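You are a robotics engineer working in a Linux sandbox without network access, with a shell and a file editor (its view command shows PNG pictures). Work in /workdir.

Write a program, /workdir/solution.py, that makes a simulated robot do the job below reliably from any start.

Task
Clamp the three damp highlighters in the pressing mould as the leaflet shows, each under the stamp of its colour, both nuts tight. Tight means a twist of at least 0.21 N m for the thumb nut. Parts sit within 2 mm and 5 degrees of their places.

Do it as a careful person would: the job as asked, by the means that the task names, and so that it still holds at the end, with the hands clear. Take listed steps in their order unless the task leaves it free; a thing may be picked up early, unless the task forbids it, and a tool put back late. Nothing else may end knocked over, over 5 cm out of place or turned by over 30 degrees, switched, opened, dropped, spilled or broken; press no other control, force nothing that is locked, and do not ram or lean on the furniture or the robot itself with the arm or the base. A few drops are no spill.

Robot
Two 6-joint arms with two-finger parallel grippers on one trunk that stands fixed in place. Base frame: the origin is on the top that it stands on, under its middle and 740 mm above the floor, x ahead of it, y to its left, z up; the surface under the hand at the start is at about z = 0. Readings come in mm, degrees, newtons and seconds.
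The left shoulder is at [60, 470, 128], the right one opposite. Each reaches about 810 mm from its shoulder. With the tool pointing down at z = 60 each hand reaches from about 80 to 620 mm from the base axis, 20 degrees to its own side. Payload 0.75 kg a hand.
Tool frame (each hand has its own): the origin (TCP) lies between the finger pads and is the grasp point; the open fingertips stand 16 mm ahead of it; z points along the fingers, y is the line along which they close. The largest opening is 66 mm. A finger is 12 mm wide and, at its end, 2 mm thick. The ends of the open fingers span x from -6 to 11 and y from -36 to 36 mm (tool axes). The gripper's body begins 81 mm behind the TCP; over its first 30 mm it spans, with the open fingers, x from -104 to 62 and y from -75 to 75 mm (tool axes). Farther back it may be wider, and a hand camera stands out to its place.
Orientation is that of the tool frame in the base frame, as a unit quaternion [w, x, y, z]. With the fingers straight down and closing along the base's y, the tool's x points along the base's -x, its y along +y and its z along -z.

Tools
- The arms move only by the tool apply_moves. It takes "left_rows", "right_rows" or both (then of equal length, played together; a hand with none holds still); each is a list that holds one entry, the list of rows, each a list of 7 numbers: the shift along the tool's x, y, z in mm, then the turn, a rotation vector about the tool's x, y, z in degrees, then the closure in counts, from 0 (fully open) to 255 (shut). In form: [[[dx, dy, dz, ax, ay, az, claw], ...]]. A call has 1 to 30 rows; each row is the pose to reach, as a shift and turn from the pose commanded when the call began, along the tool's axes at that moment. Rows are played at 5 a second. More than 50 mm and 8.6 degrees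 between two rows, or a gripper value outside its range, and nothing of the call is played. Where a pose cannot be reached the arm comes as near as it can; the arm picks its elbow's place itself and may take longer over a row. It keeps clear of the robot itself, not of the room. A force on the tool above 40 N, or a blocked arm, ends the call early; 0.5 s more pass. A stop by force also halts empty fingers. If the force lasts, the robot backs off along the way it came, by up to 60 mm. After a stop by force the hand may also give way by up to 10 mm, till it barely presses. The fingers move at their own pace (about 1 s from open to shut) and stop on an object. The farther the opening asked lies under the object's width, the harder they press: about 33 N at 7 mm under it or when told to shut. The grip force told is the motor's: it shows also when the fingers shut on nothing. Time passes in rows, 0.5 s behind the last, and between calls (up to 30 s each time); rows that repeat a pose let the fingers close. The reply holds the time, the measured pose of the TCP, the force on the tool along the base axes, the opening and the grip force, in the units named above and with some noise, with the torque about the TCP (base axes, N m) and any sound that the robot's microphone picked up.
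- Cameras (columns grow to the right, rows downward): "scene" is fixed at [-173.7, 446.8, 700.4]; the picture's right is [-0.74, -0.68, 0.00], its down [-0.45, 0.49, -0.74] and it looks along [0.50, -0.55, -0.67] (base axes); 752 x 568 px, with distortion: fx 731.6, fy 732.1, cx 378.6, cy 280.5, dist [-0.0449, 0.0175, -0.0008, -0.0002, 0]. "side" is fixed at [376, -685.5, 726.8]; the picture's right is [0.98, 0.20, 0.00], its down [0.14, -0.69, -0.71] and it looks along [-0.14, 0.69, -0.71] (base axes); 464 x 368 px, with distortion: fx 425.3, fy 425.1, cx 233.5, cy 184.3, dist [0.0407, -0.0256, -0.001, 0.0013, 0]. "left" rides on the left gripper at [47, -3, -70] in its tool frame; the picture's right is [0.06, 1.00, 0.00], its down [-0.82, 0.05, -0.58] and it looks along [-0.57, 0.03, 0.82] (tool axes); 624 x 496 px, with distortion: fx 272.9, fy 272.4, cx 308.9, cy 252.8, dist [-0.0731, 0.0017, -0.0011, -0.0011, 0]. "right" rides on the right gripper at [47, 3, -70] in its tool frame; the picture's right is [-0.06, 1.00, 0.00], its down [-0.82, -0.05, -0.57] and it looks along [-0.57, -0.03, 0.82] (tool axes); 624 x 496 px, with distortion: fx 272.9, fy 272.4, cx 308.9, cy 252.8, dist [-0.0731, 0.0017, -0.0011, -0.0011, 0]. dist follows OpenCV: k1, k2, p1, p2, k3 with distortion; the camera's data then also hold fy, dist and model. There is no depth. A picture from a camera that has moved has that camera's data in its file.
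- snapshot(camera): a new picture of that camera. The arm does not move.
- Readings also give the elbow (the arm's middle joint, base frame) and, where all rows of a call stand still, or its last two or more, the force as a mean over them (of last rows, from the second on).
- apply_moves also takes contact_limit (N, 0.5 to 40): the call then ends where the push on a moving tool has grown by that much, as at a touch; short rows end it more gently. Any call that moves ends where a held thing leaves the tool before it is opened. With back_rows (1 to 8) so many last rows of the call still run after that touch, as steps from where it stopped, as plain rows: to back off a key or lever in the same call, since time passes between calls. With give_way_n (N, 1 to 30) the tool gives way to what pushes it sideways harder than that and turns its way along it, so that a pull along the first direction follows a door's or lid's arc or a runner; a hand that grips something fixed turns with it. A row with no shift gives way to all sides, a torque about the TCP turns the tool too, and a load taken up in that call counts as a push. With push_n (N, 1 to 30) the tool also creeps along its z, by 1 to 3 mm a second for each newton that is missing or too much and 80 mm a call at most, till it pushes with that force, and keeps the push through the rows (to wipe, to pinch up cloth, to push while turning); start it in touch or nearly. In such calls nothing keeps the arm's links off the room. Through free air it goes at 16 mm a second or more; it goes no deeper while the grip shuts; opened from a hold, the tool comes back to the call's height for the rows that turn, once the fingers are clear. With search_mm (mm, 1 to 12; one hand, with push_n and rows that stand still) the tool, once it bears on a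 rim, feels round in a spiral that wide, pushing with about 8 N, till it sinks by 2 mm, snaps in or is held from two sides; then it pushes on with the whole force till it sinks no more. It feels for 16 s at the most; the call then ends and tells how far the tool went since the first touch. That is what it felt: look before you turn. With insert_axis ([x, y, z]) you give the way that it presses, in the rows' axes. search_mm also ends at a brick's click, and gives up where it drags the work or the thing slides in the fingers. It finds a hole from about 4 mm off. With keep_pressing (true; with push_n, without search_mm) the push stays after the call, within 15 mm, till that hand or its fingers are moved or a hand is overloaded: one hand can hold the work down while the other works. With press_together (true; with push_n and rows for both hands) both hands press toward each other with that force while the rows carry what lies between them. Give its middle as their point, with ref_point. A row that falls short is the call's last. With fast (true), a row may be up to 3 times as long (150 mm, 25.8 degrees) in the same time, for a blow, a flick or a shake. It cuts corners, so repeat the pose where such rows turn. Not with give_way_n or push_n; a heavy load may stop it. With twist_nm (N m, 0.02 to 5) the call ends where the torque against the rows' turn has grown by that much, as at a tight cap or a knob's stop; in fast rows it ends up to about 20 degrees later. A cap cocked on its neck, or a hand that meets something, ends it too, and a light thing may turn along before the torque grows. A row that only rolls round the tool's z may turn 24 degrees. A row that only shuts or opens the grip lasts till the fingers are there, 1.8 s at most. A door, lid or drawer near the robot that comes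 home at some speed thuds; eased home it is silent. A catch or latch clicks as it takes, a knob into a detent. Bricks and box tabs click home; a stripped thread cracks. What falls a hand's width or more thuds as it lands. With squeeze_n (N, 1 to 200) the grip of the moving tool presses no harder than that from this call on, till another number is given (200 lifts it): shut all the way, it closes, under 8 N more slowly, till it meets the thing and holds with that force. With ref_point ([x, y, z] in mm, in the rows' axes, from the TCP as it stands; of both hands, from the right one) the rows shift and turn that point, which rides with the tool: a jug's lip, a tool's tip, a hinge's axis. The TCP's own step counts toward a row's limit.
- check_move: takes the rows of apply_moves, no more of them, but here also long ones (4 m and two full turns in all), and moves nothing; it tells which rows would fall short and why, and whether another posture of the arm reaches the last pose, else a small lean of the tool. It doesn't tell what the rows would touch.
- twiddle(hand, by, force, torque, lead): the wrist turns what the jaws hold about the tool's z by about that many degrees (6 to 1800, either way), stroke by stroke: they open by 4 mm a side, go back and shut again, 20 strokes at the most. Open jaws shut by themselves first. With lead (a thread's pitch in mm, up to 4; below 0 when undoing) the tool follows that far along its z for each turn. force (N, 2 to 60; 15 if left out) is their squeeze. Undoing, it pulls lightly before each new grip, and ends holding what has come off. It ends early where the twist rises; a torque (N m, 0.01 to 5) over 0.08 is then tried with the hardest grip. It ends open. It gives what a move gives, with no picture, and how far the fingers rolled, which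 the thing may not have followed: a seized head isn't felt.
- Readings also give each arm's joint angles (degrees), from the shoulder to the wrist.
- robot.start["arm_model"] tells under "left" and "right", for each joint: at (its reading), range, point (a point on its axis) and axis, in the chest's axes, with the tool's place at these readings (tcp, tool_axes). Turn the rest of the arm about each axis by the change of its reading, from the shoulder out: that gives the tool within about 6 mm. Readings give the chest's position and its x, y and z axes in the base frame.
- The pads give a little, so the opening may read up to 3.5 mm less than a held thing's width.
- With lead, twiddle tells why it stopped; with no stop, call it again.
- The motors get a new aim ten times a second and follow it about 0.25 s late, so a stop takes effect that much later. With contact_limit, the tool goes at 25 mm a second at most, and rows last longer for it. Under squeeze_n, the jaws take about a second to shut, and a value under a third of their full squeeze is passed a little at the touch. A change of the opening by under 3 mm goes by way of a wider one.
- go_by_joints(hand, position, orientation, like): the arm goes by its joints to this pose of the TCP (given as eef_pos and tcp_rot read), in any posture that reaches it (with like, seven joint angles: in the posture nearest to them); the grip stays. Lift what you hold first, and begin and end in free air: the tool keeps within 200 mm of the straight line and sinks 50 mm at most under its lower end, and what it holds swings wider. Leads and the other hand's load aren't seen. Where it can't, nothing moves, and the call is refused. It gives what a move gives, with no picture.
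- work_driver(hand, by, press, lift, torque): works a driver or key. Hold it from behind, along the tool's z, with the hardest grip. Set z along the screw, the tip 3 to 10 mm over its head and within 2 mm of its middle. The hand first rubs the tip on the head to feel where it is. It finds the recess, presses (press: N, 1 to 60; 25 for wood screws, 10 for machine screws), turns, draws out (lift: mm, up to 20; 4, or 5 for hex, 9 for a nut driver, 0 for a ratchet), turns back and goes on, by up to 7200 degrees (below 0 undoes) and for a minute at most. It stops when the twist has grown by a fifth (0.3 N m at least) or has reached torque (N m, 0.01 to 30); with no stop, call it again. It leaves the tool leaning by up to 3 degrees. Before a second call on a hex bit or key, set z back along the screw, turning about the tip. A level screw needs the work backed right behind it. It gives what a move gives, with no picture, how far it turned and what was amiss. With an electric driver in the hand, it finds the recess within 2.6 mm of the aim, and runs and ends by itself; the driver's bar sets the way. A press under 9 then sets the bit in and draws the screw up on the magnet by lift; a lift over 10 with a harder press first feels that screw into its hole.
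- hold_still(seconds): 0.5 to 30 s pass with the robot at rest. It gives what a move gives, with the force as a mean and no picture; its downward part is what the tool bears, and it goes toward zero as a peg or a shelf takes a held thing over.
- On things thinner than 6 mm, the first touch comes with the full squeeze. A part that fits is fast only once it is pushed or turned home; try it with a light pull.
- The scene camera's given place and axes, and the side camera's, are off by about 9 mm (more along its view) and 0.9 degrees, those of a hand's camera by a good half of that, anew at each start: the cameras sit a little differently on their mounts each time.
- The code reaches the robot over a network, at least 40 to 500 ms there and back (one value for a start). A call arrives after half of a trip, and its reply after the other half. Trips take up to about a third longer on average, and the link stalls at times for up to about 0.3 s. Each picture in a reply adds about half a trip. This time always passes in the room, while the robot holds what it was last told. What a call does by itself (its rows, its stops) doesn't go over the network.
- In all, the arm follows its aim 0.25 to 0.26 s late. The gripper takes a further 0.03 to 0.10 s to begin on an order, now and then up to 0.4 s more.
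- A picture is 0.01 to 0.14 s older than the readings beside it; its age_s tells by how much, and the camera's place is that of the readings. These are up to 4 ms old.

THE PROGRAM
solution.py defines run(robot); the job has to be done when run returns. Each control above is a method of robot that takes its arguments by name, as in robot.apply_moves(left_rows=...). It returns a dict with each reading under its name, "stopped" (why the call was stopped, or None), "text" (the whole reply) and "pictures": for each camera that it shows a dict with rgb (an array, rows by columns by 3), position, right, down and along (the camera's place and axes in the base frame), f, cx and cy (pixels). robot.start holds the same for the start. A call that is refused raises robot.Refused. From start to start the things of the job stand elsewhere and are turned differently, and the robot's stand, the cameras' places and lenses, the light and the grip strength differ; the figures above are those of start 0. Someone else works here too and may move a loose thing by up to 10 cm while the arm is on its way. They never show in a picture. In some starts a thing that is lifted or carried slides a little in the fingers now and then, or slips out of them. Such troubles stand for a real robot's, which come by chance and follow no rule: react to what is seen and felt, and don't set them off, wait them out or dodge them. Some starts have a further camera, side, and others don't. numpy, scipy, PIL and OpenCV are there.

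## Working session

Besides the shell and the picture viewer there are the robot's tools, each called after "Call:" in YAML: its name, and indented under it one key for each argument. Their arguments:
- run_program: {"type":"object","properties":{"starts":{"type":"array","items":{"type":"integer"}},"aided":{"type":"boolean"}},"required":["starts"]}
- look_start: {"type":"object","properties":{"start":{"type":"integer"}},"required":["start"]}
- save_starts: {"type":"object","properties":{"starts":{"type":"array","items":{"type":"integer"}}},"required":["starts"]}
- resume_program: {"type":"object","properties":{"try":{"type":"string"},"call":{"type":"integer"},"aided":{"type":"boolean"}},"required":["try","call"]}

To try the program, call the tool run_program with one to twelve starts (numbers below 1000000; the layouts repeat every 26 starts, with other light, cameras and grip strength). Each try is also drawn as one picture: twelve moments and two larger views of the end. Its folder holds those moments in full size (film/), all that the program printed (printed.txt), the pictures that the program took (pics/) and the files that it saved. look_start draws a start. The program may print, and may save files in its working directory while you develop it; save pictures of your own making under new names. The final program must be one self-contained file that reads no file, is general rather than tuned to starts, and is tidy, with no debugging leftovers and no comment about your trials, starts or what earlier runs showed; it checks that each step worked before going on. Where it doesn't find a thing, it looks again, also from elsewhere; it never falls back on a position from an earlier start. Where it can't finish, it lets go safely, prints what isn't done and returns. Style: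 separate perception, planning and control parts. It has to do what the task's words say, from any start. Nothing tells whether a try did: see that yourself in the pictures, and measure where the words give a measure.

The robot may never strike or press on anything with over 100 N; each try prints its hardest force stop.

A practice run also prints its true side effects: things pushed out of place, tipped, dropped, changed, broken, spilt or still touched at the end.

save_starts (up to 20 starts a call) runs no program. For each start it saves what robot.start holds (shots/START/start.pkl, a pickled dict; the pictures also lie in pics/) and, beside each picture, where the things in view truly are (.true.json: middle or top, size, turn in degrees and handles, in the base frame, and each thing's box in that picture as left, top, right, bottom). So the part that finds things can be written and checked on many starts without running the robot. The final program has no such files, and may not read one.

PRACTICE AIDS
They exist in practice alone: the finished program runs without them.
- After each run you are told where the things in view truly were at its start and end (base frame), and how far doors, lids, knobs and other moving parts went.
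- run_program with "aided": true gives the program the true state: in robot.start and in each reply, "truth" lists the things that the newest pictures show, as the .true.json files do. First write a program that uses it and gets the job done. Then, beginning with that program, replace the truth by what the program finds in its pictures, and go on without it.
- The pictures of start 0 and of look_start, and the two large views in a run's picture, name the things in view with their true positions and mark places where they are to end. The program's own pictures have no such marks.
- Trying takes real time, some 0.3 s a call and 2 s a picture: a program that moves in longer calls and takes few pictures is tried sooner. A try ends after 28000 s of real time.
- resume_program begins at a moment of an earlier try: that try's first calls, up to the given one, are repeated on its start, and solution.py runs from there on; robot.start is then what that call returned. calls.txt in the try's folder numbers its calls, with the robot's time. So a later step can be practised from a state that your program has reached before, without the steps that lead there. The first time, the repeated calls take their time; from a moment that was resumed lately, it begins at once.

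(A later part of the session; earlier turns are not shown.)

```bash
cd /workdir && cat src/e_plan.py
```

```text
# --------------------------------------------------------------------------------------
# Planning
# --------------------------------------------------------------------------------------

DOWN = np.diag([-1.0, 1.0, -1.0])
FAR = 40.0            # what is farther off than this is not in the way
OPEN_RADIUS = 250.0   # at this distance from the robot's post a hand can roll freely
WANTED_ROOM = np.array([[15.0], [13.0]])   # round the fingertips, and round the rest of the hand
ROUTE_RISES = np.array([0, 5, 10, 15, 20, 26, 33, 42, 52, 63, 75, 95, 120, 150, 190])
HANDOVER = (230, 0, 230)   # where one hand passes a part to the other


class Setback(Exception):
    """A step did not work; the part is looked for and tried again."""


class Failure(Exception):
    """The job cannot be finished."""


@dataclass(frozen=True)
class Handling:
    """How a kind of part is held."""
    width: float          # between the pads
    opening: float        # on the way down
    tip_height: float     # of the fingertips over the part's underside
    squeeze: float
    turns: tuple          # of the tool about the part's axis
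    leans: tuple          # of the tool about its closing line
    firm: bool = False    # its tilt shows poorly in pictures, so it is taken as it was gripped
    pad_x: float = 3.0    # where the part's axis lies across the pads
    swing: float = 8.0    # about how far it swings when it slides; little if it hangs low


ANY_TURN = tuple(range(0, 360, 15))
PAN_GRIP = Handling(44, 58, 2.8, 14, ANY_TURN, (0, -8, 8))
PLATE_GRIP = Handling(56, 66, 2.2, 30, (0, 180), (0, -7, 7, -14, 14, -21, 21))
STAMP_GRIP = Handling(21, 40, 12.5, 25, ANY_TURN, (0, -8, 8, -16, 16), True, swing=1.0)
BAR_GRIP = Handling(26, 44, 2.2, 30, (0, 180), (0, -7, 7, -14, 14, -21, 21))
NUT_GRIP = Handling(29.5, 46, 4.0, 20, ANY_TURN, (0, -10, 10, -20, 20), True, 0.0)

POWDER_TOP = POCKET_FLOOR + 8
BAR_TOP = POWDER_TOP + 32 + 10
THREAD_START = STUD_TOP - 6   # where a nut's underside rests before it is turned
PITCH = 1.25


@dataclass
class Step:
    """One part and its seat in the mould's frame."""
    part: Thing
    handling: Handling
    seat: np.ndarray
    entry: float          # how far over its seat it first meets the mould
    tolerance: float      # how far beside its seat it may be seen
    feet: tuple = (0,)    # the places along it that have to pass the entry

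    def offsets(self, frame):
        """How far beside and how far over their places its feet are, for a pose in the mould."""
        feet = np.array([(x, 0, 0) for x in self.feet])
        found = transform(inverse(self.seat) @ frame, feet)
        away = found[np.argsort(found[:, 0])] - feet
        return np.linalg.norm(away[:, :2], axis=1).max(), away[:, 2].max()


def assembly_steps(scene):
    steps = [Step(scene.pans[colour], PAN_GRIP, pose((x, 0, POCKET_FLOOR)),
                  MOULD_TOP - POCKET_FLOOR, 1.0) for colour, x in POCKETS.items()]
    steps += [Step(scene.plate, PLATE_GRIP, pose((0, 0, MOULD_TOP)),
                   STUD_TOP - MOULD_TOP, 2.5, STUDS)]
    steps += [Step(scene.stamps[colour], STAMP_GRIP, pose((x, 0, POWDER_TOP)),
                   MOULD_TOP + 12 - POWDER_TOP, 1.0) for colour, x in POCKETS.items()]
    steps += [Step(scene.bar, BAR_GRIP, pose((0, 0, BAR_TOP - 10)),
                   STUD_TOP - BAR_TOP + 10, 2.5, STUDS)]
    return steps + [Step(nut, NUT_GRIP, pose((x, 0, THREAD_START)), STUD_TOP - THREAD_START, 1.8)
                    for nut, x in zip(scene.nuts, STUDS)]


def tool_pose(x, y, z, yaw=0.0, lean=0.0):
    """The fingers point down; at yaw 0 the camera is on the robot's side and looks ahead."""
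    return pose((x, y, z), rotation((0, 0, yaw)) @ rotation((0, lean, 0)) @ DOWN)


def grip_of(handling, lean):
    """The tool's pose in the frame of the part that it holds."""
    return tool_pose(0, 0, handling.tip_height, 0, lean) @ pose((-handling.pad_x, 0, -FINGERTIP[2]))


def handover_pose(hand, shape):
    """A part between the hands, with its top toward this one, which grips it above and below."""
    return pose(HANDOVER, (-90 if hand == "left" else 90, 0, 0)) @ pose((0, 0, -shape.height / 2))


def gripper_points(opening):
    def slab(xs, ys, z, count):
        grid = np.meshgrid(np.linspace(*xs, count[0]), np.linspace(*ys, count[1]), [z])
        return np.stack(grid, -1).reshape(-1, 3)

    finger = np.vstack([slab((-1 - 0.33 * back, 9.5 + 0.26 * back),
                             (opening / 2, opening / 2 + 2 + 0.45 * back),
                             FINGERTIP[2] - back, (4, 2))
                        for back in (0, 7, 15, 25, 37, 50, 65, 80)])
    return np.vstack([finger, finger * (1, -1, 1), slab((-28, 28), (-75, 75), -81, (4, 9)),
                      slab((-104, -45), (-22, 22), -81, (4, 3)),
                      slab((36, 68), (-22, 22), -55, (3, 3)),
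                      slab((-104, 62), (-25, 25), -130, (6, 2)),
                      slab((-45, 45), (-45, 45), -200, (3, 3))])


class Planner:
    """Chooses hands, grips, free spots and ways that keep clear of what is known."""

    def __init__(self, scene):
        self.scene = scene

    def clearance(self, points, ignored=None):
        """The least distance from the things, for each set of points."""
        flat = points.reshape(-1, 3)
        result = np.full(len(flat), FAR)
        for thing in self.scene.known() + self.scene.fixtures + self.scene.pedestals:
            if thing is not ignored:
                local, solids = transform(inverse(thing.pose), flat), thing.shape.solids
                near = np.flatnonzero(local[:, 2] < thing.shape.height + FAR)
                near = near[solids[0][0].distance(local[near]) < FAR]
                local = local[near]
                for area, _, high in solids:
                    away = np.hypot(np.maximum(area.distance(local), 0),
                                    np.maximum(local[:, 2] - high, 0))
                    result[near] = np.minimum(result[near], away)
        return result.reshape(len(points), -1).min(1)

    def room(self, tools, opening, part):
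        """For each tool pose, how far the fingertips and the rest of the hand keep from things."""
        local = gripper_points(opening)
        points = np.array([transform(tool, local) for tool in tools])
        tips, rest = points[:, local[:, 2] > 5], points[:, local[:, 2] <= 5]
        from_board = np.where(tips[..., 2] < BOARD_TOP, self.scene.beyond_edge(tips), FAR)
        return np.array([np.clip(from_board.min(1), 0, self.clearance(tips, part)),
                         self.clearance(rest, part)])

    def opening_for(self, step, tool):
        """The opening on the way down: the usual one, or less where the fingertips need room."""
        openings = np.linspace(step.handling.opening, step.handling.width + 8, 3)
        rooms = [min(self.room([tool], opening, step.part).min(), 5) for opening in openings]
        return openings[np.argmax(rooms + 0.1 * openings)]

    def bearing(self, hand, position):
        x, y = position[:2] - self.scene.eyes[hand].kinematics.shoulder[:2]
        return np.arctan2(y, x) / RAD

    def twist(self, hand, tool):
        """About how far the wrist is rolled from its middle."""
        heading = np.arctan2(tool[1, 1], tool[0, 1]) / RAD - 90
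        return wrap(heading - self.bearing(hand, tool[:3, 3]))

    def spare_reach(self, hand, tool):
        return self.scene.eyes[hand].kinematics.spare_reach(tool)

    def within_reach(self, hand, tool):
        """The pose, drawn toward the shoulder if the arm is too short for it."""
        inward = -rotation((0, 0, self.bearing(hand, tool[:3, 3])))[:, 0]
        while self.spare_reach(hand, tool) < 14 and tool[2, 3] < 400:
            tool = shifted(tool, *3 * inward)
        return tool

    def best_turn(self, hand, frame, grip, step, opening, rise, change=0.0):
        """The cheapest of the part's equal poses; any but the frame's own costs a change more."""
        frames = [frame @ pose(turn=(0, 0, turn)) for turn in step.handling.turns]
        tools = [frame @ grip for frame in frames]
        reach = np.array([self.spare_reach(hand, shifted(tool, z=rise)) for tool in tools])
        twist = np.abs([self.twist(hand, tool) for tool in tools])
        if reach.max() < 12:
            return np.inf, None
        room = self.room(tools, opening, step.part)
        crowding = (28 * np.maximum(1 - room / WANTED_ROOM, 0) ** 2 + 100 * (room < 1)).sum(0)
        costs = crowding + np.maximum(40 - reach, 0) ** 2 / 100 + (twist / 70) ** 2
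        costs[1:] += change
        costs[(reach < 12) | (twist > 162)] = np.inf
        return costs.min(), frames[costs.argmin()] if np.isfinite(costs.min()) else None

    def transfer(self, step, source, goal, rise, leans):
        """The cheapest way to take the part between two frames: its cost, hand and grip."""
        options = [(np.inf, None, None)]
        for hand, lean in itertools.product(HANDS, leans):
            grip = grip_of(step.handling, lean)
            taking = self.best_turn(hand, source, grip, step, step.handling.opening, 35)[0]
            if np.isfinite(taking):
                leaving = self.best_turn(hand, goal, grip, step, step.handling.width + 8, rise)[0]
                options.append((taking + leaving + 0.45 * abs(lean), hand, grip))
        return min(options, key=lambda option: option[0])

    def free_spots(self, part, count):
        """Level places on the board with room round the part, nearest to the mould first."""
        board, mould = self.scene.board, self.scene.mould
        outline = np.vstack([part.shape.base_points(8.0) * scale for scale in (1, 0.5)])
        spots = [level_pose(*transform(board.pose, (x, y, 0))[:2], BOARD_TOP, yaw_of(mould.pose))
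                 for x in range(-240, 241, 20) for y in range(-110, 111, 10)]
        points = np.array([transform(spot, outline) for spot in spots])
        inside = board.shape.footprint.distance(transform(inverse(board.pose), points)).max(1)
        room = self.clearance(points, part)
        costs = [distance(spot, mould.pose) + 0.5 * spot[0, 3] - 3 * min(free, 30)
                 for spot, free in zip(spots, room)]
        chosen = []
        for index in np.argsort(costs):
            if room[index] > 8 and inside[index] < -4 and len(chosen) < count:
                if all(distance(spots[index], other) > 35 for other in chosen):
                    chosen.append(spots[index])
        return chosen

    def resting_place(self, step, hand):
        """The free spot where this hand puts down most easily what it holds, if there is one."""
        grip = inverse(step.part.pose)
        options = [self.best_turn(hand, spot, grip, step, step.handling.opening, 15)
                   for spot in self.free_spots(step.part, 16)]
        return min(options, key=lambda option: option[0], default=(np.inf, None))[1]

    def next_move(self, step):
        """The hand and grip that take the part, and a spot to pass it on by, if one is needed."""
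        part, seat = step.part, self.scene.mould.pose @ step.seat
        is_nut = step.handling is NUT_GRIP
        seat_leans = (0,) if is_nut else step.handling.leans
        cost, hand, grip = self.transfer(step, part.pose, seat, step.entry + 15, seat_leans)
        if is_nut and self.scene.on_edge(part.shape, part.pose) and tilt_of(part.pose) > 4:
            cost += 500
        options = [(cost, hand, grip, None)]
        for spot in self.free_spots(part, 8) if cost > 30 else []:
            first, hand, grip = self.transfer(step, part.pose, spot, 15, step.handling.leans)
            second = self.transfer(step, spot, seat, step.entry + 15, seat_leans)[0]
            options.append((first + second + 10, hand, grip, spot))
        best = min(options, key=lambda option: option[0])
        if not np.isfinite(best[0]):
            raise Failure("the " + part.name + " is out of reach")
        return best[1:]

    def between(self, hand, start, goal, shares):
        """Poses on the straight way between two; the wrist rolls the way that it can."""
        twists = np.array([self.twist(hand, tool) for tool in (start, goal)])
        first, last = (rotation((0, 0, -twist - self.bearing(hand, tool[:3, 3]))) @ tool[:3, :3]
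                       for twist, tool in zip(twists, (start, goal)))
        tipping, result = rotation_vector(last @ first.T), []
        for share in shares:
            position = start[:3, 3] + share * (goal[:3, 3] - start[:3, 3])
            yaw = self.bearing(hand, position) + twists @ (1 - share, share)
            result.append(pose(position, rotation((0, 0, yaw)) @ rotation(share * tipping) @ first))
        return result

    def side_detours(self, start, goal, held):
        """The straight way and, for a carried part, those by either side of the mould.

        A detour lists spots to pass, each with the share of the wrist's roll done by then."""
        mould, detours = self.scene.mould.pose, [[]]
        for side in (-1, 1) if held else ():
            along = [transform(inverse(mould), tool[:3, 3])[0] for tool in (start, goal)]
            first, last = (transform(mould, (x, side * (64 + held.shape.footprint.half_y), 0))
                           for x in along)
            detours += [[(last, 1)], [(first, 0.5), (last, 1)]]
        return detours

    @staticmethod
    def open_detours(start, goal):
        """Ways that leave the robot's post, and come to it, head on; the hand rolls in between."""
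        first, last = (OPEN_RADIUS * unit(tool[:2, 3]) for tool in (start, goal))
        return [[(first, 0), (last, 1)], [(first, 0), (last, 0), (last, 1)],
                [(first, 0), (first, 1), (last, 1)]]

    def corners(self, hand, start, goal, detour, height):
        """A way at one height; to a higher goal it climbs at the last spot of its detour."""
        inner = self.between(hand, start, goal, [0] + [share for _, share in detour] + [1])
        for corner, (spot, _) in zip(inner[1:], detour):
            corner[:2, 3] = spot[:2]
        inner.insert(-1, inner[-2].copy())
        for index, corner in enumerate(inner):
            corner[2, 3] = height if index < len(inner) - 2 else max(height, goal[2, 3])
        return [start] + [self.within_reach(hand, tool) for tool in inner] + [goal]

    @staticmethod
    def effort(corners):
        """The length of a way; a stretch counts the more, the farther a part would fall from it."""
        places = np.array([corner[:3, 3] for corner in corners])
        heights = (places[1:, 2] + places[:-1, 2]) / 2 - FINGERTIP[2]
        return np.linalg.norm(np.diff(places, axis=0), axis=1) @ heights

    def route(self, hand, start, goal, opening, held=None):
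        """The corners of the clear way that takes the least effort."""
        body, (low, high) = gripper_points(opening), sorted((start[2, 3], goal[2, 3]))
        if held:
            outline = held.shape.base_points(7.0)
            body = np.vstack([body, transform(held.pose, np.r_[outline, outline * (1, 0.4, 1)])])
        kinds = [(self.side_detours(start, goal, held), start[2, 3] if held else high),
                 (self.open_detours(start, goal), low)]
        for margin, (detours, lowest) in itertools.product((13 if held else 22, 8, 3), kinds):
            ways = [self.corners(hand, start, goal, detour, lowest + rise)
                    for detour in detours for rise in ROUTE_RISES]
            for corners in sorted(ways, key=self.effort):
                if self.is_clear(hand, corners, body, margin):
                    return corners
        raise Setback("there is no clear way for the " + hand + " hand")

    def is_clear(self, hand, corners, body, margin):
        if max(abs(self.twist(hand, corner)) for corner in corners[2:]) > 168:
            return False
        tools = []
        for start, goal in zip(corners, corners[1:]):
            roll = abs(self.twist(hand, goal) - self.twist(hand, start))
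            length = distance(start, goal) + 1.5 * roll
            tools += self.between(hand, start, goal, np.linspace(0, 1, 2 + int(length / 14)))
        points = np.array([transform(tool, body) for tool in tools])
        swept = [np.linalg.norm(points[..., :2] - points[end, :, :2], axis=-1).max(1)
                 for end in (0, -1)]
        over_ground = (points[..., 2] - self.scene.ground(points)).min(1)
        room = np.maximum(np.minimum(self.clearance(points), over_ground), 0)
        return bool((room >= np.minimum(margin, 0.6 * np.minimum(*swept)) - 0.5).all())
```

```bash
cd /workdir && cat src/g_skills.py
```

```text
# --------------------------------------------------------------------------------------
# Control: the skills of a hand
# --------------------------------------------------------------------------------------

AIMS = ((0, 0), (0, 0), (0.7, 0), (-0.7, 0), (0, 0.7), (0, -0.7))   # round where a hole is expected


class Hand(Arm):
    """Each skill checks its result, and raises Setback where that is amiss."""

    def __init__(self, link, eye, planner):
        super().__init__(link, eye, planner)
        self.scene = planner.scene

    def look(self):
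        picture = self.picture()
        self.scene.register(picture)
        return picture

    def holds(self, step):
        return abs(self.opening() + 1 - step.handling.width) < 4

    def rise(self, height):
        """Goes straight up, as far as the arm reaches."""
        tool = self.tool()
        for step in np.linspace(height, 0, 8):
            if self.planner.spare_reach(self.hand, shifted(tool, z=step)) > 6:
                break
        goals = [shifted(tool, z=step)]
        if step < height:
            goals.append(self.planner.within_reach(self.hand, shifted(tool, z=height)))
        self.move(goals, 10)

    def grasp_pose(self, step, grip):
        """Where the tool takes the part as it now lies, with the fingertips off the ground."""
        part, opening = step.part, step.handling.opening
        frame = self.planner.best_turn(self.hand, part.pose, grip, step, opening, 35, 0.5)[1]
        if frame is None:
            raise Setback("the " + part.name + " lies out of this hand's reach")
        opening = self.planner.opening_for(step, frame @ grip)
        part.pose, points = frame, transform(frame @ grip, gripper_points(opening))
        lift = np.clip((self.scene.surface(points, part) + 1.2 - points[:, 2]).max(), 0, 2.5)
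        return shifted(frame @ grip, z=lift)

    def approach(self, step, grip):
        """Comes to just over the part, making sure on the way where it lies."""
        scene, part = self.scene, step.part
        over = part.shape.height - step.handling.tip_height
        self.set_opening(step.handling.opening)
        self.travel(self.planner.within_reach(
            self.hand, shifted(self.grasp_pose(step, grip), z=over + 65)))
        pictures, expected = [self.look()], part.pose
        if scene.relocate(part, pictures) < 0.75:
            if not scene.find_near(part, pictures, expected) or distance(part.pose, expected) > 25:
                raise Setback("the " + part.name + " is not where it was")
        self.travel(shifted(self.grasp_pose(step, grip), z=over + 14))
        pictures.append(self.look())
        if min(scene.relocate(part, pictures), scene.backing(part, pictures[1:])) < 0.6:
            part.pose = None
            raise Setback("the " + part.name + " has moved")

    def take(self, step, grip):
        """Takes up the part that the hand has approached."""
        part, goal = step.part, self.grasp_pose(step, grip)
        over = part.shape.height - step.handling.tip_height
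        opening = self.planner.opening_for(step, part.pose @ grip)
        if opening < step.handling.opening:
            self.set_opening(opening)
        self.move([shifted(goal, z=over + 5)], 5)
        self.settle(shifted(goal, z=over + 5), FINGERTIP, 1.8, 3.0)
        self.move([shifted(goal, z=2)], 4, 0)
        if self.settle(goal, FINGERTIP, 0.9, 0.9, 0.1)[1] < 2.5:
            self.set_opening(0, step.handling.squeeze)
        if not self.holds(step):
            part.pose = None
            raise Setback("the " + part.name + " was missed")
        part.pose, part.holder, part.seated = inverse(self.tool()) @ part.pose, self.hand, False
        part.pose[1, 3], self.held = 0.0, part   # the pads have centred it
        self.rise(14)
        self.watch(step)

    def see_held(self, step):
        """Checks that the part is still held, and sees how it sits between the pads."""
        if not self.holds(step):
            raise Setback("the " + step.part.name + " has slipped out")
        handling = step.handling
        return self.scene.relocate_held(step.part, self.look(), handling.firm, handling.swing)

    def watch(self, step):
        if self.see_held(step) < 0.45:
            raise Setback("the " + step.part.name + " has shifted in the fingers")

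    def over(self, step, frame, rise):
        """The equal of a frame that the held part is best brought to."""
        best = self.planner.best_turn(self.hand, frame, inverse(step.part.pose), step,
                                      step.handling.width + 8, rise)[1]
        if best is None:
            raise Setback("the " + step.part.name + " cannot be put there as it is held")
        return best

    def let_go(self, step):
        """Opens, rises clear and looks at the part where it has come to lie."""
        part = step.part
        if self.held:
            part.pose, part.holder, self.held = self.tool() @ part.pose, None, None
        self.set_opening(step.handling.width + 9)
        self.rise(part.shape.height - step.handling.tip_height + 25)
        return self.look()

    def touch_down(self):
        """Lowers the hand till what it holds meets something."""
        goal = self.tool()
        for _ in range(int((goal[2, 3] - FINGERTIP[2]) / 5)):
            goal = shifted(goal, z=-5)
            if not self.move([goal], 3, 0) or difference(self.tool(), goal)[2] > 4:
                break
        self.relax()

    def set_down(self, step, spot):
        part = step.part
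        frame = self.over(step, spot, 15)
        self.travel(shifted(frame @ inverse(part.pose), z=14))
        self.see_held(step)
        self.move([shifted(frame @ inverse(part.pose), z=4)], 5)
        self.settle(shifted(frame @ inverse(part.pose), z=0.3), part.pose[:3, 3], 3.0, 1.2, 0)
        if self.scene.relocate(part, [self.let_go(step)]) < 0.6:
            part.pose = None
            raise Setback("the " + part.name + " does not lie where it was put")

    def hold_out(self, part):
        """Turns the hidden face of a part toward the other hand, with room for its fingers."""
        crosswise = pose(turn=(0, 0, -90 if self.hand == "left" else 90))
        self.swing(handover_pose(self.hand, part.shape) @ crosswise @ inverse(part.pose))

    def take_over(self, step, giver):
        """Takes the part that the other hand holds out."""
        part, grip = step.part, grip_of(step.handling, 0)
        offered = Thing(part.name, part.upright, handover_pose(self.hand, part.upright))
        self.set_opening(FULL_OPENING)
        self.swing(offered.pose @ shifted(grip, z=60))
        for gap, error in ((35, 20), (18, 5), (0, 3)):
            if self.scene.refine(offered, [self.picture()], (10, 10, 10, 1, 1, 1), error) < 0.6:
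                raise Setback("the " + part.name + " is not seen in the other hand")
            self.glide(offered.pose @ shifted(grip, z=gap))
        for _ in range(5):
            if distance(self.tool(), offered.pose @ grip) > 1.5:
                self.glide(offered.pose @ grip)
        self.set_opening(0, step.handling.squeeze)
        if not self.holds(step):
            raise Setback("the " + part.name + " was missed in the other hand")
        part.shape, part.pose = offered.shape, inverse(self.tool()) @ offered.pose
        part.pose[1, 3], part.holder, self.held, giver.held = 0.0, self.hand, part, None

    def withdraw(self):
        """Opens and backs away from the other hand."""
        self.set_opening(FULL_OPENING)
        self.glide(self.tool() @ pose((0, 0, -50)))

    def seat_pose(self, step, frame, height):
        """The tool's pose for the held part at a height over its frame in the mould."""
        return shifted(self.scene.mould.pose @ frame @ inverse(step.part.pose), z=height)

    def held_offsets(self, step):
        self.watch(step)
        return step.offsets(inverse(self.scene.mould.pose) @ self.tool() @ step.part.pose)

    def enter(self, step, frame):
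        """Brings the held part a little way on to its studs or into its well."""
        for aim in AIMS:
            aimed = shifted(frame, *aim)
            self.move([self.seat_pose(step, aimed, step.entry + 7)], 5)
            self.watch(step)
            point = step.part.pose[:3, 3]
            if step.entry < 4:
                return
            self.settle(self.seat_pose(step, aimed, step.entry + 3.5), point, 0.5, 1.5)
            self.nudge(self.seat_pose(step, aimed, step.entry - 4.5), point, True)
            if self.held_offsets(step)[1] < step.entry - 1.8:
                return
        raise Setback("the " + step.part.name + " does not go in")

    def insert(self, step):
        """Brings the held part to its seat; a pan is let go just over its shallow pocket."""
        part, mould = step.part, self.scene.mould
        frame = inverse(mould.pose) @ self.over(step, mould.pose @ step.seat, step.entry + 14)
        self.travel(self.seat_pose(step, frame, step.entry + 14))
        self.watch(step)
        self.enter(step, frame)
        point = part.pose[:3, 3]
        for height in np.linspace(step.entry - 4.5, 8, 1 + int(step.entry / 14))[1:]:
            goal = self.seat_pose(step, frame, height)
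            self.move([goal], 3, 0)
            if self.settle(goal, point, 1.2, 2.5, 0)[1] > 4:
                raise Setback("the " + part.name + " sticks on its way down")
        goal = self.seat_pose(step, frame, step.entry + 1.0 if step.entry < 4 else 0.5)
        if self.settle(goal, point, 0.45 * step.tolerance, 1.3, 0.1)[1] > 3:
            raise Setback("the " + part.name + " does not go all the way down")


ROLL_LIMIT = 150.0
NUT_FLATS = 28.3      # the opening with the pads on two flats; any less, and the nut is sliding out
NUT_OPENING = 38.5
LIGHT_SQUEEZE = 12
SNUG = 0.13           # N m
TIGHT = 0.31          # N m as read: the 0.21 asked for, the wrist's friction and a margin
TIGHT_ENOUGH = 0.27   # N m as read, where the pads slip before TIGHT is reached


class NutHand(Hand):
    """Turns the thumb nuts on their studs by rolling the wrist."""

    def nut_pose(self, nut):
        """The tool's pose round a nut, with the wrist rolled as it is."""
        heading = yaw_of(self.tool() @ pose(turn=DOWN))
        return level_pose(*nut.pose[:3, 3], heading) @ grip_of(NUT_GRIP, 0)

    def release_nut(self):
        if self.opening() < NUT_OPENING - 3:
            self.relax()
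            self.set_opening(NUT_OPENING)

    def gauge_nut(self, nut):
        """Lets go of a nut and sees how high its underside stands in the mould."""
        def on_stud(level):
            return self.scene.mould.pose @ pose((STUDS[int(x > 0)], 0, level))

        self.release_nut()
        x, _, expected = self.scene.in_mould(nut)[:3, 3]
        pictures = [self.look()]
        guesses = [(on_stud(expected + z), (0.3, 0.3, 2, 0.1, 0.1, 0.1)) for z in (0, 3, -3)]
        seen = self.scene.best_fit(nut, pictures, guesses, 3) > 0.5
        height = self.scene.in_mould(nut)[2, 3] if seen else expected
        nut.pose = on_stud(height)
        if not seen:
            raise Setback("the " + nut.name + " is not seen on its stud")
        return height

    def come_to_nut(self, nut):
        heading = self.planner.bearing(self.hand, nut.pose[:3, 3])
        self.set_opening(NUT_OPENING)
        self.travel(level_pose(*nut.pose[:3, 3], heading) @ pose((0, 0, 30)) @ grip_of(NUT_GRIP, 0))
        self.gauge_nut(nut)
        self.settle(shifted(self.nut_pose(nut), z=22), FINGERTIP * UP, 2.0, 4.0)
        self.move([shifted(self.nut_pose(nut), z=2)], 6)

    def leave_nut(self):
        self.release_nut()
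        self.rise(40)

    def regrip(self, nut, squeeze, roll=-ROLL_LIMIT):
        """Opens, rolls the wrist back and takes hold of the nut again."""
        self.release_nut()
        self.roll(roll - self.wrist_roll(), 24)
        goal = self.nut_pose(nut)
        self.move([goal])
        beside, over = self.settle(goal, FINGERTIP * UP, 0.7, 1.3)
        if beside < 2.0 and abs(over) < 2.6:
            self.set_opening(0, squeeze)
        if abs(self.opening() - NUT_FLATS - 0.5) > 2:
            raise Setback("the " + nut.name + " was missed on its stud")

    def turn_nut(self, nut, angle):
        """Rolls the wrist as far as it can; returns how far it went."""
        start = self.wrist_roll()
        if not self.roll(min(angle, ROLL_LIMIT - start), 20):
            raise Setback("the hand was stopped at the " + nut.name)
        rolled = self.wrist_roll() - start
        nut.pose = shifted(nut.pose, z=-PITCH * rolled / 360)
        return rolled

    def twist(self):
        """The torque with which the nut resists."""
        return self.reading("moment")[2]

    def start_thread(self, nut):
        """Turns a nut that rests on its stud, bearing lightly on it."""
        self.nudge(shifted(self.tool(), z=-1.5), FINGERTIP, True)
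        self.turn_nut(nut, 300)

    def run_down(self, nut, height):
        """Screws a nut down with long strokes till it is seen at this height, or meets the bar."""
        before = np.inf
        for _ in range(5):
            gap = self.gauge_nut(nut) - height
            if gap < 0.6:
                return
            if gap > before - 0.5:
                self.regrip(nut, LIGHT_SQUEEZE)
                self.start_thread(nut)
                gap -= PITCH
            for angle in np.diff(np.minimum([0, 300, 600, 900], gap / PITCH * 360)):
                if angle > 30:
                    self.regrip(nut, LIGHT_SQUEEZE)
                    self.turn_nut(nut, angle)
                    if self.twist() > SNUG:
                        return
            before = gap
        raise Setback("the " + nut.name + " does not go down its thread")

    def stroke(self, nut, torque):
        """Turns in short steps toward a torque, till it is reached or the pads may be slipping.

        Returns how far the wrist rolled, and the highest torque that lasted for two steps."""
        angle, rolled, strained, twists, peak = 2.0, 0.0, 0.0, [0.0], 0.0
        narrowest = min(self.opening(), NUT_FLATS) - 0.6
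        for _ in range(40):
            rolled += self.turn_nut(nut, angle)
            twists.append(self.twist())
            peak = max(peak, np.mean(twists[-2:]))
            strained += angle * (max(twists) > 0.2)
            if (peak >= torque or strained > 45 or self.opening() < narrowest
                    or self.wrist_roll() > ROLL_LIMIT - 3):
                break
            angle = min(2 * angle, np.clip((TIGHT - twists[-1]) / 0.012, 3, 20))
        return rolled, peak

    def screw(self, nut, torque):
        """Turns a nut till it resists with this torque; returns how far the wrist rolled."""
        total, near_misses = 0.0, 0
        for _ in range(8):
            self.regrip(nut, FULL_SQUEEZE)
            rolled, peak = self.stroke(nut, torque)
            total, near_misses = total + rolled, near_misses + (peak >= TIGHT_ENOUGH)
            if peak >= torque or near_misses == 3:
                return total
            self.gauge_nut(nut)
        raise Setback("the " + nut.name + " does not get tight")

    def meet_bar(self, nut, back):
        """Screws a nut down till it bears on the bar, and back by an angle."""
        self.screw(nut, SNUG)
        self.regrip(nut, FULL_SQUEEZE, back / 2)
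        self.turn_nut(nut, -back)
```

```bash
cd /workdir && cp dev/final_024.py solution.py && cat src/h_job.py src/d_scene.py
```

```text
# --------------------------------------------------------------------------------------
# The job
# --------------------------------------------------------------------------------------

OVERVIEWS = {"left": [(330, 170, 250, 0), (300, 130, 170, -80), (170, 170, 250, 0)],
             "right": [(340, -260, 250, 0), (300, -110, 170, 80), (170, -250, 250, 0)]}
FURTHER_VIEWS = {"left": [(380, 60, 200, -30), (250, 250, 220, 60), (230, 100, 220, -130)],
                 "right": [(400, -330, 200, -40), (260, -330, 230, -100), (250, -140, 220, 150)]}
PARKED = {"left": (220, 330, 200, -20), "right": (220, -330, 200, 20)}
CLEAR_OF_BAR = BAR_TOP + 2.2
CLEAR_HEIGHT = 130.0   # of the tool, with the fingertips over all the work
EASING = 0.06          # by so much more a part may lie beside its seat with each new attempt
TIME_LIMIT = 3600.0


class Job:
    def __init__(self, robot):
        self.link, self.scene = Link(robot), Scene(robot.start)
        self.planner = Planner(self.scene)
        self.hands = {name: NutHand(self.link, eye, self.planner)
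                      for name, eye in self.scene.eyes.items()}
        self.steps, self.active = assembly_steps(self.scene), self.hands["right"]
        self.current, self.tight = self.steps[0], False

    def park(self, name):
        hand, goal = self.hands[name], tool_pose(*PARKED[name])
        if distance(hand.tool(), goal) > 30:
            hand.travel(goal)

    def use(self, name):
        """The hand of that name, with the other one out of its way."""
        self.park(HANDS[1 - HANDS.index(name)])
        self.active = self.hands[name]
        return self.active

    def tour(self, views):
        pictures = []
        for name, hand in self.hands.items():
            for view in views[name]:
                hand.move([tool_pose(*view)], 32.0)
                pictures.append(hand.picture())
            hand.move([tool_pose(*PARKED[name])], 32.0)
        return pictures

    def survey(self):
        scene, start = self.scene, self.link.reply
        pictures = [Picture(scene.eyes[name], start["pictures"][name], start) for name in HANDS]
        pictures += self.tour(OVERVIEWS)
        if not scene.calibrate(pictures):
            pictures += self.tour(FURTHER_VIEWS)
            if not scene.calibrate(pictures):
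                raise Failure("the mould was not found")
        scene.survey(pictures)
        if len(scene.known()) < len(scene.parts) + 2:
            self.resurvey(FURTHER_VIEWS)

    def resurvey(self, views):
        for name in HANDS:
            self.park(name)
        pictures = self.tour(views)
        for picture in pictures:
            self.scene.register(picture)
        self.scene.survey(pictures)
        return pictures

    def search(self, part):
        """Looks for a part round the hand that last had to do with it, then everywhere."""
        scene, hand = self.scene, self.active
        place, pictures, part.shape = hand.tool(), [], part.upright
        for turn in (0, 70, -70):
            heading = self.planner.bearing(hand.hand, place[:3, 3]) + turn
            view = tool_pose(*place[:2, 3], 165, heading) @ pose((20, 0, 0))
            hand.travel(self.planner.within_reach(hand.hand, view))
            pictures.append(hand.look())
            if scene.find_near(part, pictures[-1:], place):
                return
        for views in (OVERVIEWS, FURTHER_VIEWS):
            pictures += self.resurvey(views)
            if part.pose is not None:
                return
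        if not scene.find_fallen(part, pictures, place):
            raise Failure("the " + part.name + " was not found")

    def turn_over(self, step):
        """Passes a part that had fallen over to the other hand, which sets it down upright."""
        giver, taker = sorted(self.hands.values(), key=lambda hand: not hand.held)
        self.park(giver.hand)
        try:
            giver.hold_out(step.part)
            taker.take_over(step, giver)
        finally:
            empty, self.active = (giver, taker) if taker.held else (taker, giver)
            empty.withdraw()
            for hand in (empty, self.active):
                hand.swing(tool_pose(*PARKED[hand.hand]))
        taker.watch(step)
        self.free_hand(step)

    def free_hand(self, step):
        """Puts down what the hand still holds, and brings it up, open and empty."""
        hand, part = self.active, step.part
        if hand.held and hand.holds(step):
            spot = self.planner.resting_place(step, hand.hand)
            try:
                if spot is not None:
                    return hand.set_down(step, spot)
            except Setback as setback:
                print(setback)
        if hand.held:
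            if hand.holds(step):
                hand.touch_down()
            part.pose, part.holder, hand.held = None, None, None
        hand.set_opening(step.handling.opening)
        hand.rise(max(CLEAR_HEIGHT - hand.tool()[2, 3], 0))

    def is_seated(self, step, picture, tolerance):
        scene, part = self.scene, step.part
        lying = scene.in_mould(part)
        part.pose = scene.mould.pose @ level_pose(*lying[:2, 3], step.seat[2, 3], yaw_of(lying))
        spread = (3, 3, 0.1, 0.1, 0.1, 2) if step.handling.firm else (3, 3, 2, 3, 3, 2)
        if scene.refine(part, [picture], spread, 4) < 0.55:
            part.pose = None
            return False
        beside, over = step.offsets(scene.in_mould(part))
        return beside < tolerance and over < 1.2 * len(step.feet) and tilt_of(part.pose) < 3

    def place(self, step, tolerance):
        """One attempt: the part goes to its seat, or to a spot from where it can."""
        part, is_nut = step.part, step.handling is NUT_GRIP
        if part.pose is None:
            self.search(part)
        name, grip, spot = self.planner.next_move(step)
        hand = self.use(name)
        hand.approach(step, grip)
        beside, over = step.offsets(self.scene.in_mould(part))
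        if is_nut and beside < 6 and abs(over) < 9:
            hand.come_to_nut(part)
        elif (not is_nut and beside < 3 and over < 3
              and self.is_seated(step, hand.last_picture, tolerance)):
            return True
        elif part.pose is None:
            return False
        else:
            hand.take(step, grip)
            if part.shape is not part.upright:
                self.turn_over(step)
                return False
            if spot is not None:
                hand.set_down(step, spot)
                return False
            hand.insert(step)
            if not is_nut:
                return self.is_seated(step, hand.let_go(step), tolerance)
            part.pose, part.holder, hand.held = self.scene.mould.pose @ step.seat, None, None
            hand.start_thread(part)
        hand.run_down(part, CLEAR_OF_BAR)
        hand.leave_nut()
        return True

    def check_time(self):
        if self.link.reply["time_s"] > TIME_LIMIT:
            raise Failure("the time is up")

    def install(self, step):
        self.current = step
        for attempt in range(10):
            self.check_time()
            try:
                step.part.seated = self.place(step, step.tolerance + attempt * EASING)
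            except Setback as setback:
                print(setback)
                self.free_hand(step)
            if step.part.seated:
                return
        raise Failure("the " + step.part.name + " could not be seated")

    def visit(self, nut, skill, amount):
        """Uses a skill on a nut with the hand that reaches it best, anew after a setback."""
        tool = tool_pose(*nut.pose[:3, 3])
        name = max(HANDS, key=lambda hand: self.planner.spare_reach(hand, tool))
        for _ in range(4):
            self.check_time()
            try:
                self.use(name).come_to_nut(nut)
                return skill(self.active, nut, amount)
            except Setback as setback:
                print(setback)
            finally:
                self.active.leave_nut()
        raise Failure("the " + nut.name + " could not be tightened")

    def tighten(self):
        """Tightens the nuts by turns, till one that was tight has stayed so.

        The bar rocks on an outer stamp, so the nut that meets it first goes down too far by a
        sixth of the other's gap; it is turned back by that much, and the bar ends level."""
        first, second = self.scene.nuts
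        gap = max(self.scene.in_mould(first)[2, 3] - BAR_TOP, 0)
        self.visit(second, NutHand.meet_bar, min(30 + 360 * gap / 6 / PITCH, 240))
        self.visit(first, NutHand.screw, SNUG)
        for count, nut in enumerate([second, first] * 4):
            if self.visit(nut, NutHand.screw, TIGHT) < 35 and count > 1:
                break
        else:
            raise Failure("the nuts keep coming loose")
        for nut in self.scene.nuts:
            if abs(self.scene.in_mould(nut)[2, 3] - BAR_TOP) > 3:
                raise Failure("the " + nut.name + " is fast, but not down on the bar")
        self.tight = True

    def work(self):
        self.survey()
        for step in self.steps:
            self.install(step)
        self.tighten()

    def finish(self):
        """Leaves the hands empty and clear, and tells what is not done."""
        actions = [lambda name=name: self.park(name) for name in HANDS]
        if self.active.held or self.active.tool()[2, 3] < CLEAR_HEIGHT:
            actions.insert(0, lambda: self.free_hand(self.current))
        for action in actions:
            try:
                action()
            except Setback as setback:
                print(setback)
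        left = ["the " + part.name + " is not in its place"
                for part in self.scene.parts if not part.seated]
        left += [] if self.tight else ["the nuts are not tight"]
        print("Not done: " + "; ".join(left) if left else "Done: the mould is clamped.")


def run(robot):
    job = Job(robot)
    try:
        job.work()
    except Exception as trouble:   # whatever ends the work, the hands let go safely
        print("Stopped:", trouble)
    job.finish()


# --------------------------------------------------------------------------------------
# Perception: the scene
# --------------------------------------------------------------------------------------

HANDS = ("left", "right")
WORKSPACE = (20, 640, -500, 400)
FIRM = 0.01


class Scene:
    """Where the things are, and how the arms and their cameras err."""

    def __init__(self, start):
        self.eyes = {hand: Eye(start, hand) for hand in HANDS}
        self.board = Thing("board", board_shape())
        self.mould = Thing("mould base", mould_shape())
        self.leaflet = Thing("leaflet", leaflet_shape())
        self.pans = {colour: Thing(colour + " pan", pan_shape(TINTS[colour])) for colour in POCKETS}
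        self.plate = Thing("guide plate", plate_shape())
        self.stamps = {colour: Thing(colour + " stamp", stamp_shape(colour)) for colour in POCKETS}
        self.bar = Thing("clamp bar", bar_shape())
        self.nuts = [Thing(name, nut_shape()) for name in ("first nut", "second nut")]
        self.parts = [*self.pans.values(), self.plate, *self.stamps.values(), self.bar, *self.nuts]
        self.fixtures = [Thing("post", post_shape(), np.eye(4))] + [
            Thing("arm's foot", foot_shape(), pose((*eye.kinematics.shoulder[:2], 0)))
            for eye in self.eyes.values()]
        self.pedestals = []
        self.board.spread = np.array([30, 30, FIRM, FIRM, FIRM, 5])
        self.mould.spread = np.array([10, 10, 0.3, 0.05, 0.05, 3])
        self.estimate = Estimate([self.board, self.mould] + [
            item for eye in self.eyes.values() for item in (eye.error, eye.mount)])

    def known(self, hand=None):
        """The things whose place is known, with what this hand holds."""
        return [thing for thing in [self.mould, self.leaflet] + self.parts
                if thing.pose is not None and thing.holder in (None, hand)]

    def in_mould(self, thing):
        return inverse(self.mould.pose) @ thing.pose

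    def ground(self, points):
        """The height of the table or board under points."""
        if self.board.pose is None:
            return np.zeros(points.shape[:-1])
        return BOARD_TOP * (self.beyond_edge(points) < 0)

    def surface(self, points, ignored):
        """The height of what lies right under points."""
        result = self.ground(points)
        for thing in self.known():
            if thing is not ignored:
                area, _, high = thing.shape.solids[0]
                inside = area.distance(transform(inverse(thing.pose), points)) < 0
                result = np.maximum(result, inside * (thing.pose[2, 3] + high))
        return result

    def sightings(self, pictures, things, reach, fingers=False):
        result = []
        for picture in pictures:
            picture.refresh()
            for thing in things + (picture.fingers if fingers and picture.opening > 60 else []):
                others = [other for other in self.known(picture.eye.hand) if other is not thing]
                result.append(sight(picture, thing, others, reach))
        return result

    def fit_landmarks(self, pictures, things, reaches, fingers=False):
        return self.estimate.fit(lambda reach: self.sightings(pictures, things, reach, fingers),
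                                 reaches, [picture.slack for picture in pictures])

    def calibrate(self, pictures):
        """Finds board and mould in some overviews, and with them each arm's errors."""
        prior = self.estimate.covariance
        self.fit_landmarks(pictures, [], (40, 25, 15, 8, 4), fingers=True)
        found = next(Plan(pictures, WORKSPACE, self.ground, 8).candidates(self.board.shape), None)
        if not found:
            return False
        self.board.pose = found[1]
        self.fit_landmarks(pictures, [self.board], (40, 25, 14, 8, 4, 3))
        self.balance(pictures)
        window = self.window(self.board.pose, 200)
        if not any(self.find(self.mould, Plan([picture], window, self.ground, 2.5))
                   for picture in pictures):
            return False
        self.mould.pose = level_pose(*self.mould.pose[:2, 3], BOARD_TOP, yaw_of(self.mould.pose))
        self.estimate.covariance = prior
        self.fit_landmarks(pictures, [self.board, self.mould], (10, 6, 4, 3, 2), fingers=True)
        return support(self.sightings(pictures, [self.mould], 2))[0] > 0.7

    def balance(self, pictures):
        """Takes the board's colour in each camera as its grey."""
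        grid = np.meshgrid(np.arange(-270, 271, 10), np.arange(-130, 131, 10), [BOARD_TOP])
        points = transform(self.board.pose, np.stack(grid, -1)[:, :, 0])
        for eye in self.eyes.values():
            own, colours = [picture for picture in pictures if picture.eye is eye], []
            for picture in own:
                pixels, shown = picture.project(points)
                shown &= ~picture.behind_fingers(points, 3.0)
                colours.append(picture.colours(pixels)[shown])
            eye.grey = eye.grey * np.median(np.vstack(colours), axis=0)

    def survey(self, pictures):
        """Searches the whole table for the things that are not known yet."""
        for things, cell in (([self.leaflet, self.plate, self.bar], 4),
                             ([*self.pans.values(), *self.stamps.values(), *self.nuts], 2)):
            plan = Plan(pictures, WORKSPACE, self.ground, cell)
            for thing in things:
                if thing.pose is None and self.find(thing, plan):
                    self.note_pedestal(thing)

    def note_pedestal(self, thing):
        if thing in self.pans.values() and thing.pose[2, 3] > BOARD_TOP + 4:
            self.pedestals.append(Thing("pedestal", pedestal_shape(),
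                                        level_pose(*thing.pose[:2, 3], BOARD_TOP)))

    def register(self, picture):
        """Corrects the arm's errors, and follows the mould, which stands loose on the board."""
        before, landmarks = self.mould.pose, [self.board, self.mould]
        self.estimate.loosen(self.mould, (0.4, 0.4, 0, 0, 0, 0.15))
        self.fit_landmarks([picture], landmarks, (8, 4, 2.5, 2))
        share, count = support(self.sightings([picture], [self.mould], 2))
        if count > 40 and share < 0.5 and self.find_mould([picture]):
            self.estimate.loosen(self.mould, (3, 3, 0, 0, 0, 1))
            self.fit_landmarks([picture], landmarks, (8, 4, 2.5, 2))
        for part in self.parts:
            if part.seated:
                part.pose = self.mould.pose @ inverse(before) @ part.pose

    def find_mould(self, pictures):
        """Searches the board for the mould's labels; without a clear find nothing changes."""
        plan = Plan(pictures, self.window(self.board.pose, 260), self.ground, 2.5)
        for _, frame in itertools.islice(plan.candidates(self.mould.shape), 2):
            before, self.mould.pose = self.mould.pose, frame
            if self.refine(self.mould, pictures, (8, 8, 0.3, 0.05, 0.05, 5), 9) > 0.7:
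                return True
            self.mould.pose = before
        return False

    @staticmethod
    def window(frame, radius):
        x, y = frame[:2, 3]
        return x - radius, x + radius, y - radius, y + radius

    def backing(self, thing, pictures):
        """How well pictures bear out a thing's pose, from 0 to 1."""
        share, count = support(self.sightings(pictures, [thing], 2))
        return share * min(count / 25, 1)

    def refine(self, thing, pictures, spread, error):
        """Fits one thing that is at most about so far off; returns the backing of the result."""
        pixels = max(error * picture.focal[0] / distance(picture.camera, thing.place(picture))
                     for picture in pictures)
        reaches = [reach for reach in (pixels, 0.7 * pixels, 0.4 * pixels) if reach > FINE]
        thing.spread = np.array(spread, float)
        Estimate([thing]).fit(lambda reach: self.sightings(pictures, [thing], reach),
                              reaches + [5, 4, 2.5, 2])
        return self.backing(thing, pictures)

    def best_fit(self, thing, pictures, guesses, error=5, best=(-1.0, None), enough=0.85):
        """Fits from (pose, spread) guesses, likeliest first; a later one must be clearly better."""
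        for thing.pose, spread in guesses:
            if best[0] > enough:
                break
            share = self.refine(thing, pictures, spread, error)
            if share > best[0] + 0.12:
                best = share, thing.pose
        thing.pose = best[1]
        return best[0]

    def beyond_edge(self, points):
        """How far outside the board's edge points lie."""
        local = (points[..., :2] - self.board.pose[:2, 3]) @ self.board.pose[:2, :2]
        return self.board.shape.footprint.distance(local)

    def on_edge(self, shape, frame):
        """Whether a shape lies across the board's edge, where it may be tipped."""
        away = self.beyond_edge(transform(frame, shape.base_points(5.0)))
        return away.min() < 1 and away.max() > -1

    def tipped(self, shape, frame):
        """The pose in which a shape rests on the board's edge and the table; its top stays put."""
        top, upright = transform(frame, (0, 0, shape.height)), rotation((0, 0, yaw_of(frame)))
        outward = unit(self.beyond_edge(top + 0.1 * np.eye(3)) - self.beyond_edge(top))
        extent, angle = (shape.base_points(2.0) @ upright.T @ outward).max(), 0.0
        for _ in range(6):
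            foot = top - outward * shape.height * np.sin(angle)
            angle = np.arcsin(BOARD_TOP / max(extent + self.beyond_edge(foot), 2.5 * BOARD_TOP))
        return pose((*foot[:2], extent * np.sin(angle)),
                    rotation(np.cross(UP, outward) * angle / RAD) @ upright)

    def ways_to_lie(self, shape, frame):
        """Guesses at how a shape rests near a pose: on something, flat or tipped."""
        (x, y, z), yaw = frame[:3, 3], yaw_of(frame)
        floor = self.ground(frame[:3, 3])
        if z > BOARD_TOP + 4:
            guesses = [(level_pose(x, y, z, yaw), (5, 5, 4, 1, 1, 4))]
        else:
            guesses = [(level_pose(x, y, floor, yaw), (5, 5, 0.6, 0.5, 0.5, 4))]
        if self.on_edge(shape, frame):
            guesses.insert(int(floor > 0), (self.tipped(shape, frame), (5, 5, 1, 2, 2, 4)))
        return guesses

    def relocate(self, thing, pictures):
        """Fits a thing that is roughly known; failing that, it starts anew from all round."""
        rough = thing.pose
        guesses = self.ways_to_lie(thing.shape, rough) + [(rough, (5, 5, 4, 10, 10, 4))]
        share = self.best_fit(thing, pictures, guesses)
        shifts = sorted(itertools.product(np.linspace(-7, 7, 5), repeat=2), key=np.linalg.norm)
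        guesses = (guess for shift in shifts
                   for guess in self.ways_to_lie(thing.shape, shifted(rough, *shift)))
        return self.best_fit(thing, pictures, guesses, 0, (share, thing.pose))

    def relocate_held(self, thing, picture, firm, swing):
        """Fits a held part, which may have slid, swung or, least likely, tipped far over."""
        def moved(across, down, turn, spread):
            return (pad @ pose((across, 0, down), (0, turn, 0)) @ inverse(pad) @ held,
                    (4, 0.5, 4, 1.5, spread, 1.5))

        held, pad = thing.pose, pose(FINGERTIP - (0, 0, 4))
        guesses = [(held, (1.5, 0.5, 0.4, 0.15, 0.15, 0.3) if firm else (2, 0.5, 1.0, 1.5, 3, 1.5))]
        guesses += [moved(across, down, turn * swing, swing) for across, down, turn in (
            (0, 4, 0), (0, 10, 0), (-7, 2, 0), (7, 2, 0), (0, 0, -1.5), (0, 0, 1.5), (0, 16, 0))]
        share = self.best_fit(thing, [picture], guesses)
        return self.best_fit(thing, [picture], [moved(0, 4, turn, 8) for turn in (-28, 28)],
                             best=(share, thing.pose), enough=0.65 if firm else 0.85)

    def taken(self, thing, points, raised):
        """Where a thing cannot lie: on its twin, or on the ground where something else is."""
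        result = np.zeros(points.shape[:-1], bool)
        for other in self.known() + self.fixtures:
            twin = thing in self.nuts and other in self.nuts
            if other is not thing and (twin or not raised):
                local = (points - other.pose[:2, 3]) @ other.pose[:2, :2]
                result |= other.shape.solids[0][0].distance(local) < 5
        return result

    def find(self, thing, plan, raised=False):
        """Searches a plan for a thing; where it is not found, its place becomes unknown."""
        thing.pose, best = None, (0.0, None)
        found = plan.candidates(thing.shape, self.taken(thing, plan.grid, raised))
        for score, frame in itertools.islice(found, 6):
            if best[0] > score + 0.9:
                break
            thing.pose = frame
            top = transform(frame, [(0, 0, thing.shape.height / 2)])
            pictures = [picture for picture in plan.pictures if picture.project(top)[1][0]]
            pictures = pictures or plan.pictures
            share = self.refine(thing, pictures, (8, 8, 5, 6, 6, 5), 9)
            if 0.3 < share < 0.8 and thing in self.parts and self.on_edge(thing.shape, frame):
                share = self.relocate(thing, pictures)
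            if share > 0.6 + 0.1 * raised and score + share > max(best[0], 1.1):
                best = score + share, thing.pose
        thing.pose = best[1]
        return thing.pose is not None

    def find_near(self, thing, pictures, place):
        """Searches round a place: on the ground first, then on top of other things."""
        window, cell = self.window(place, 150), 2 if len(thing.shape.yaws) == 1 else 4
        for rise in (0, 12, 24, 45, 72):
            plan = Plan(pictures, window, lambda points: self.ground(points) + rise, cell)
            if self.find(thing, plan, rise > 0):
                return True
        return False

    def find_fallen(self, thing, pictures, place):
        """Searches round a place for a pan that lies on its face."""
        if thing not in self.pans.values():
            return False
        thing.shape = pan_shape(TIN)
        return self.find(thing, Plan(pictures, self.window(place, 200), self.ground, 2))
```

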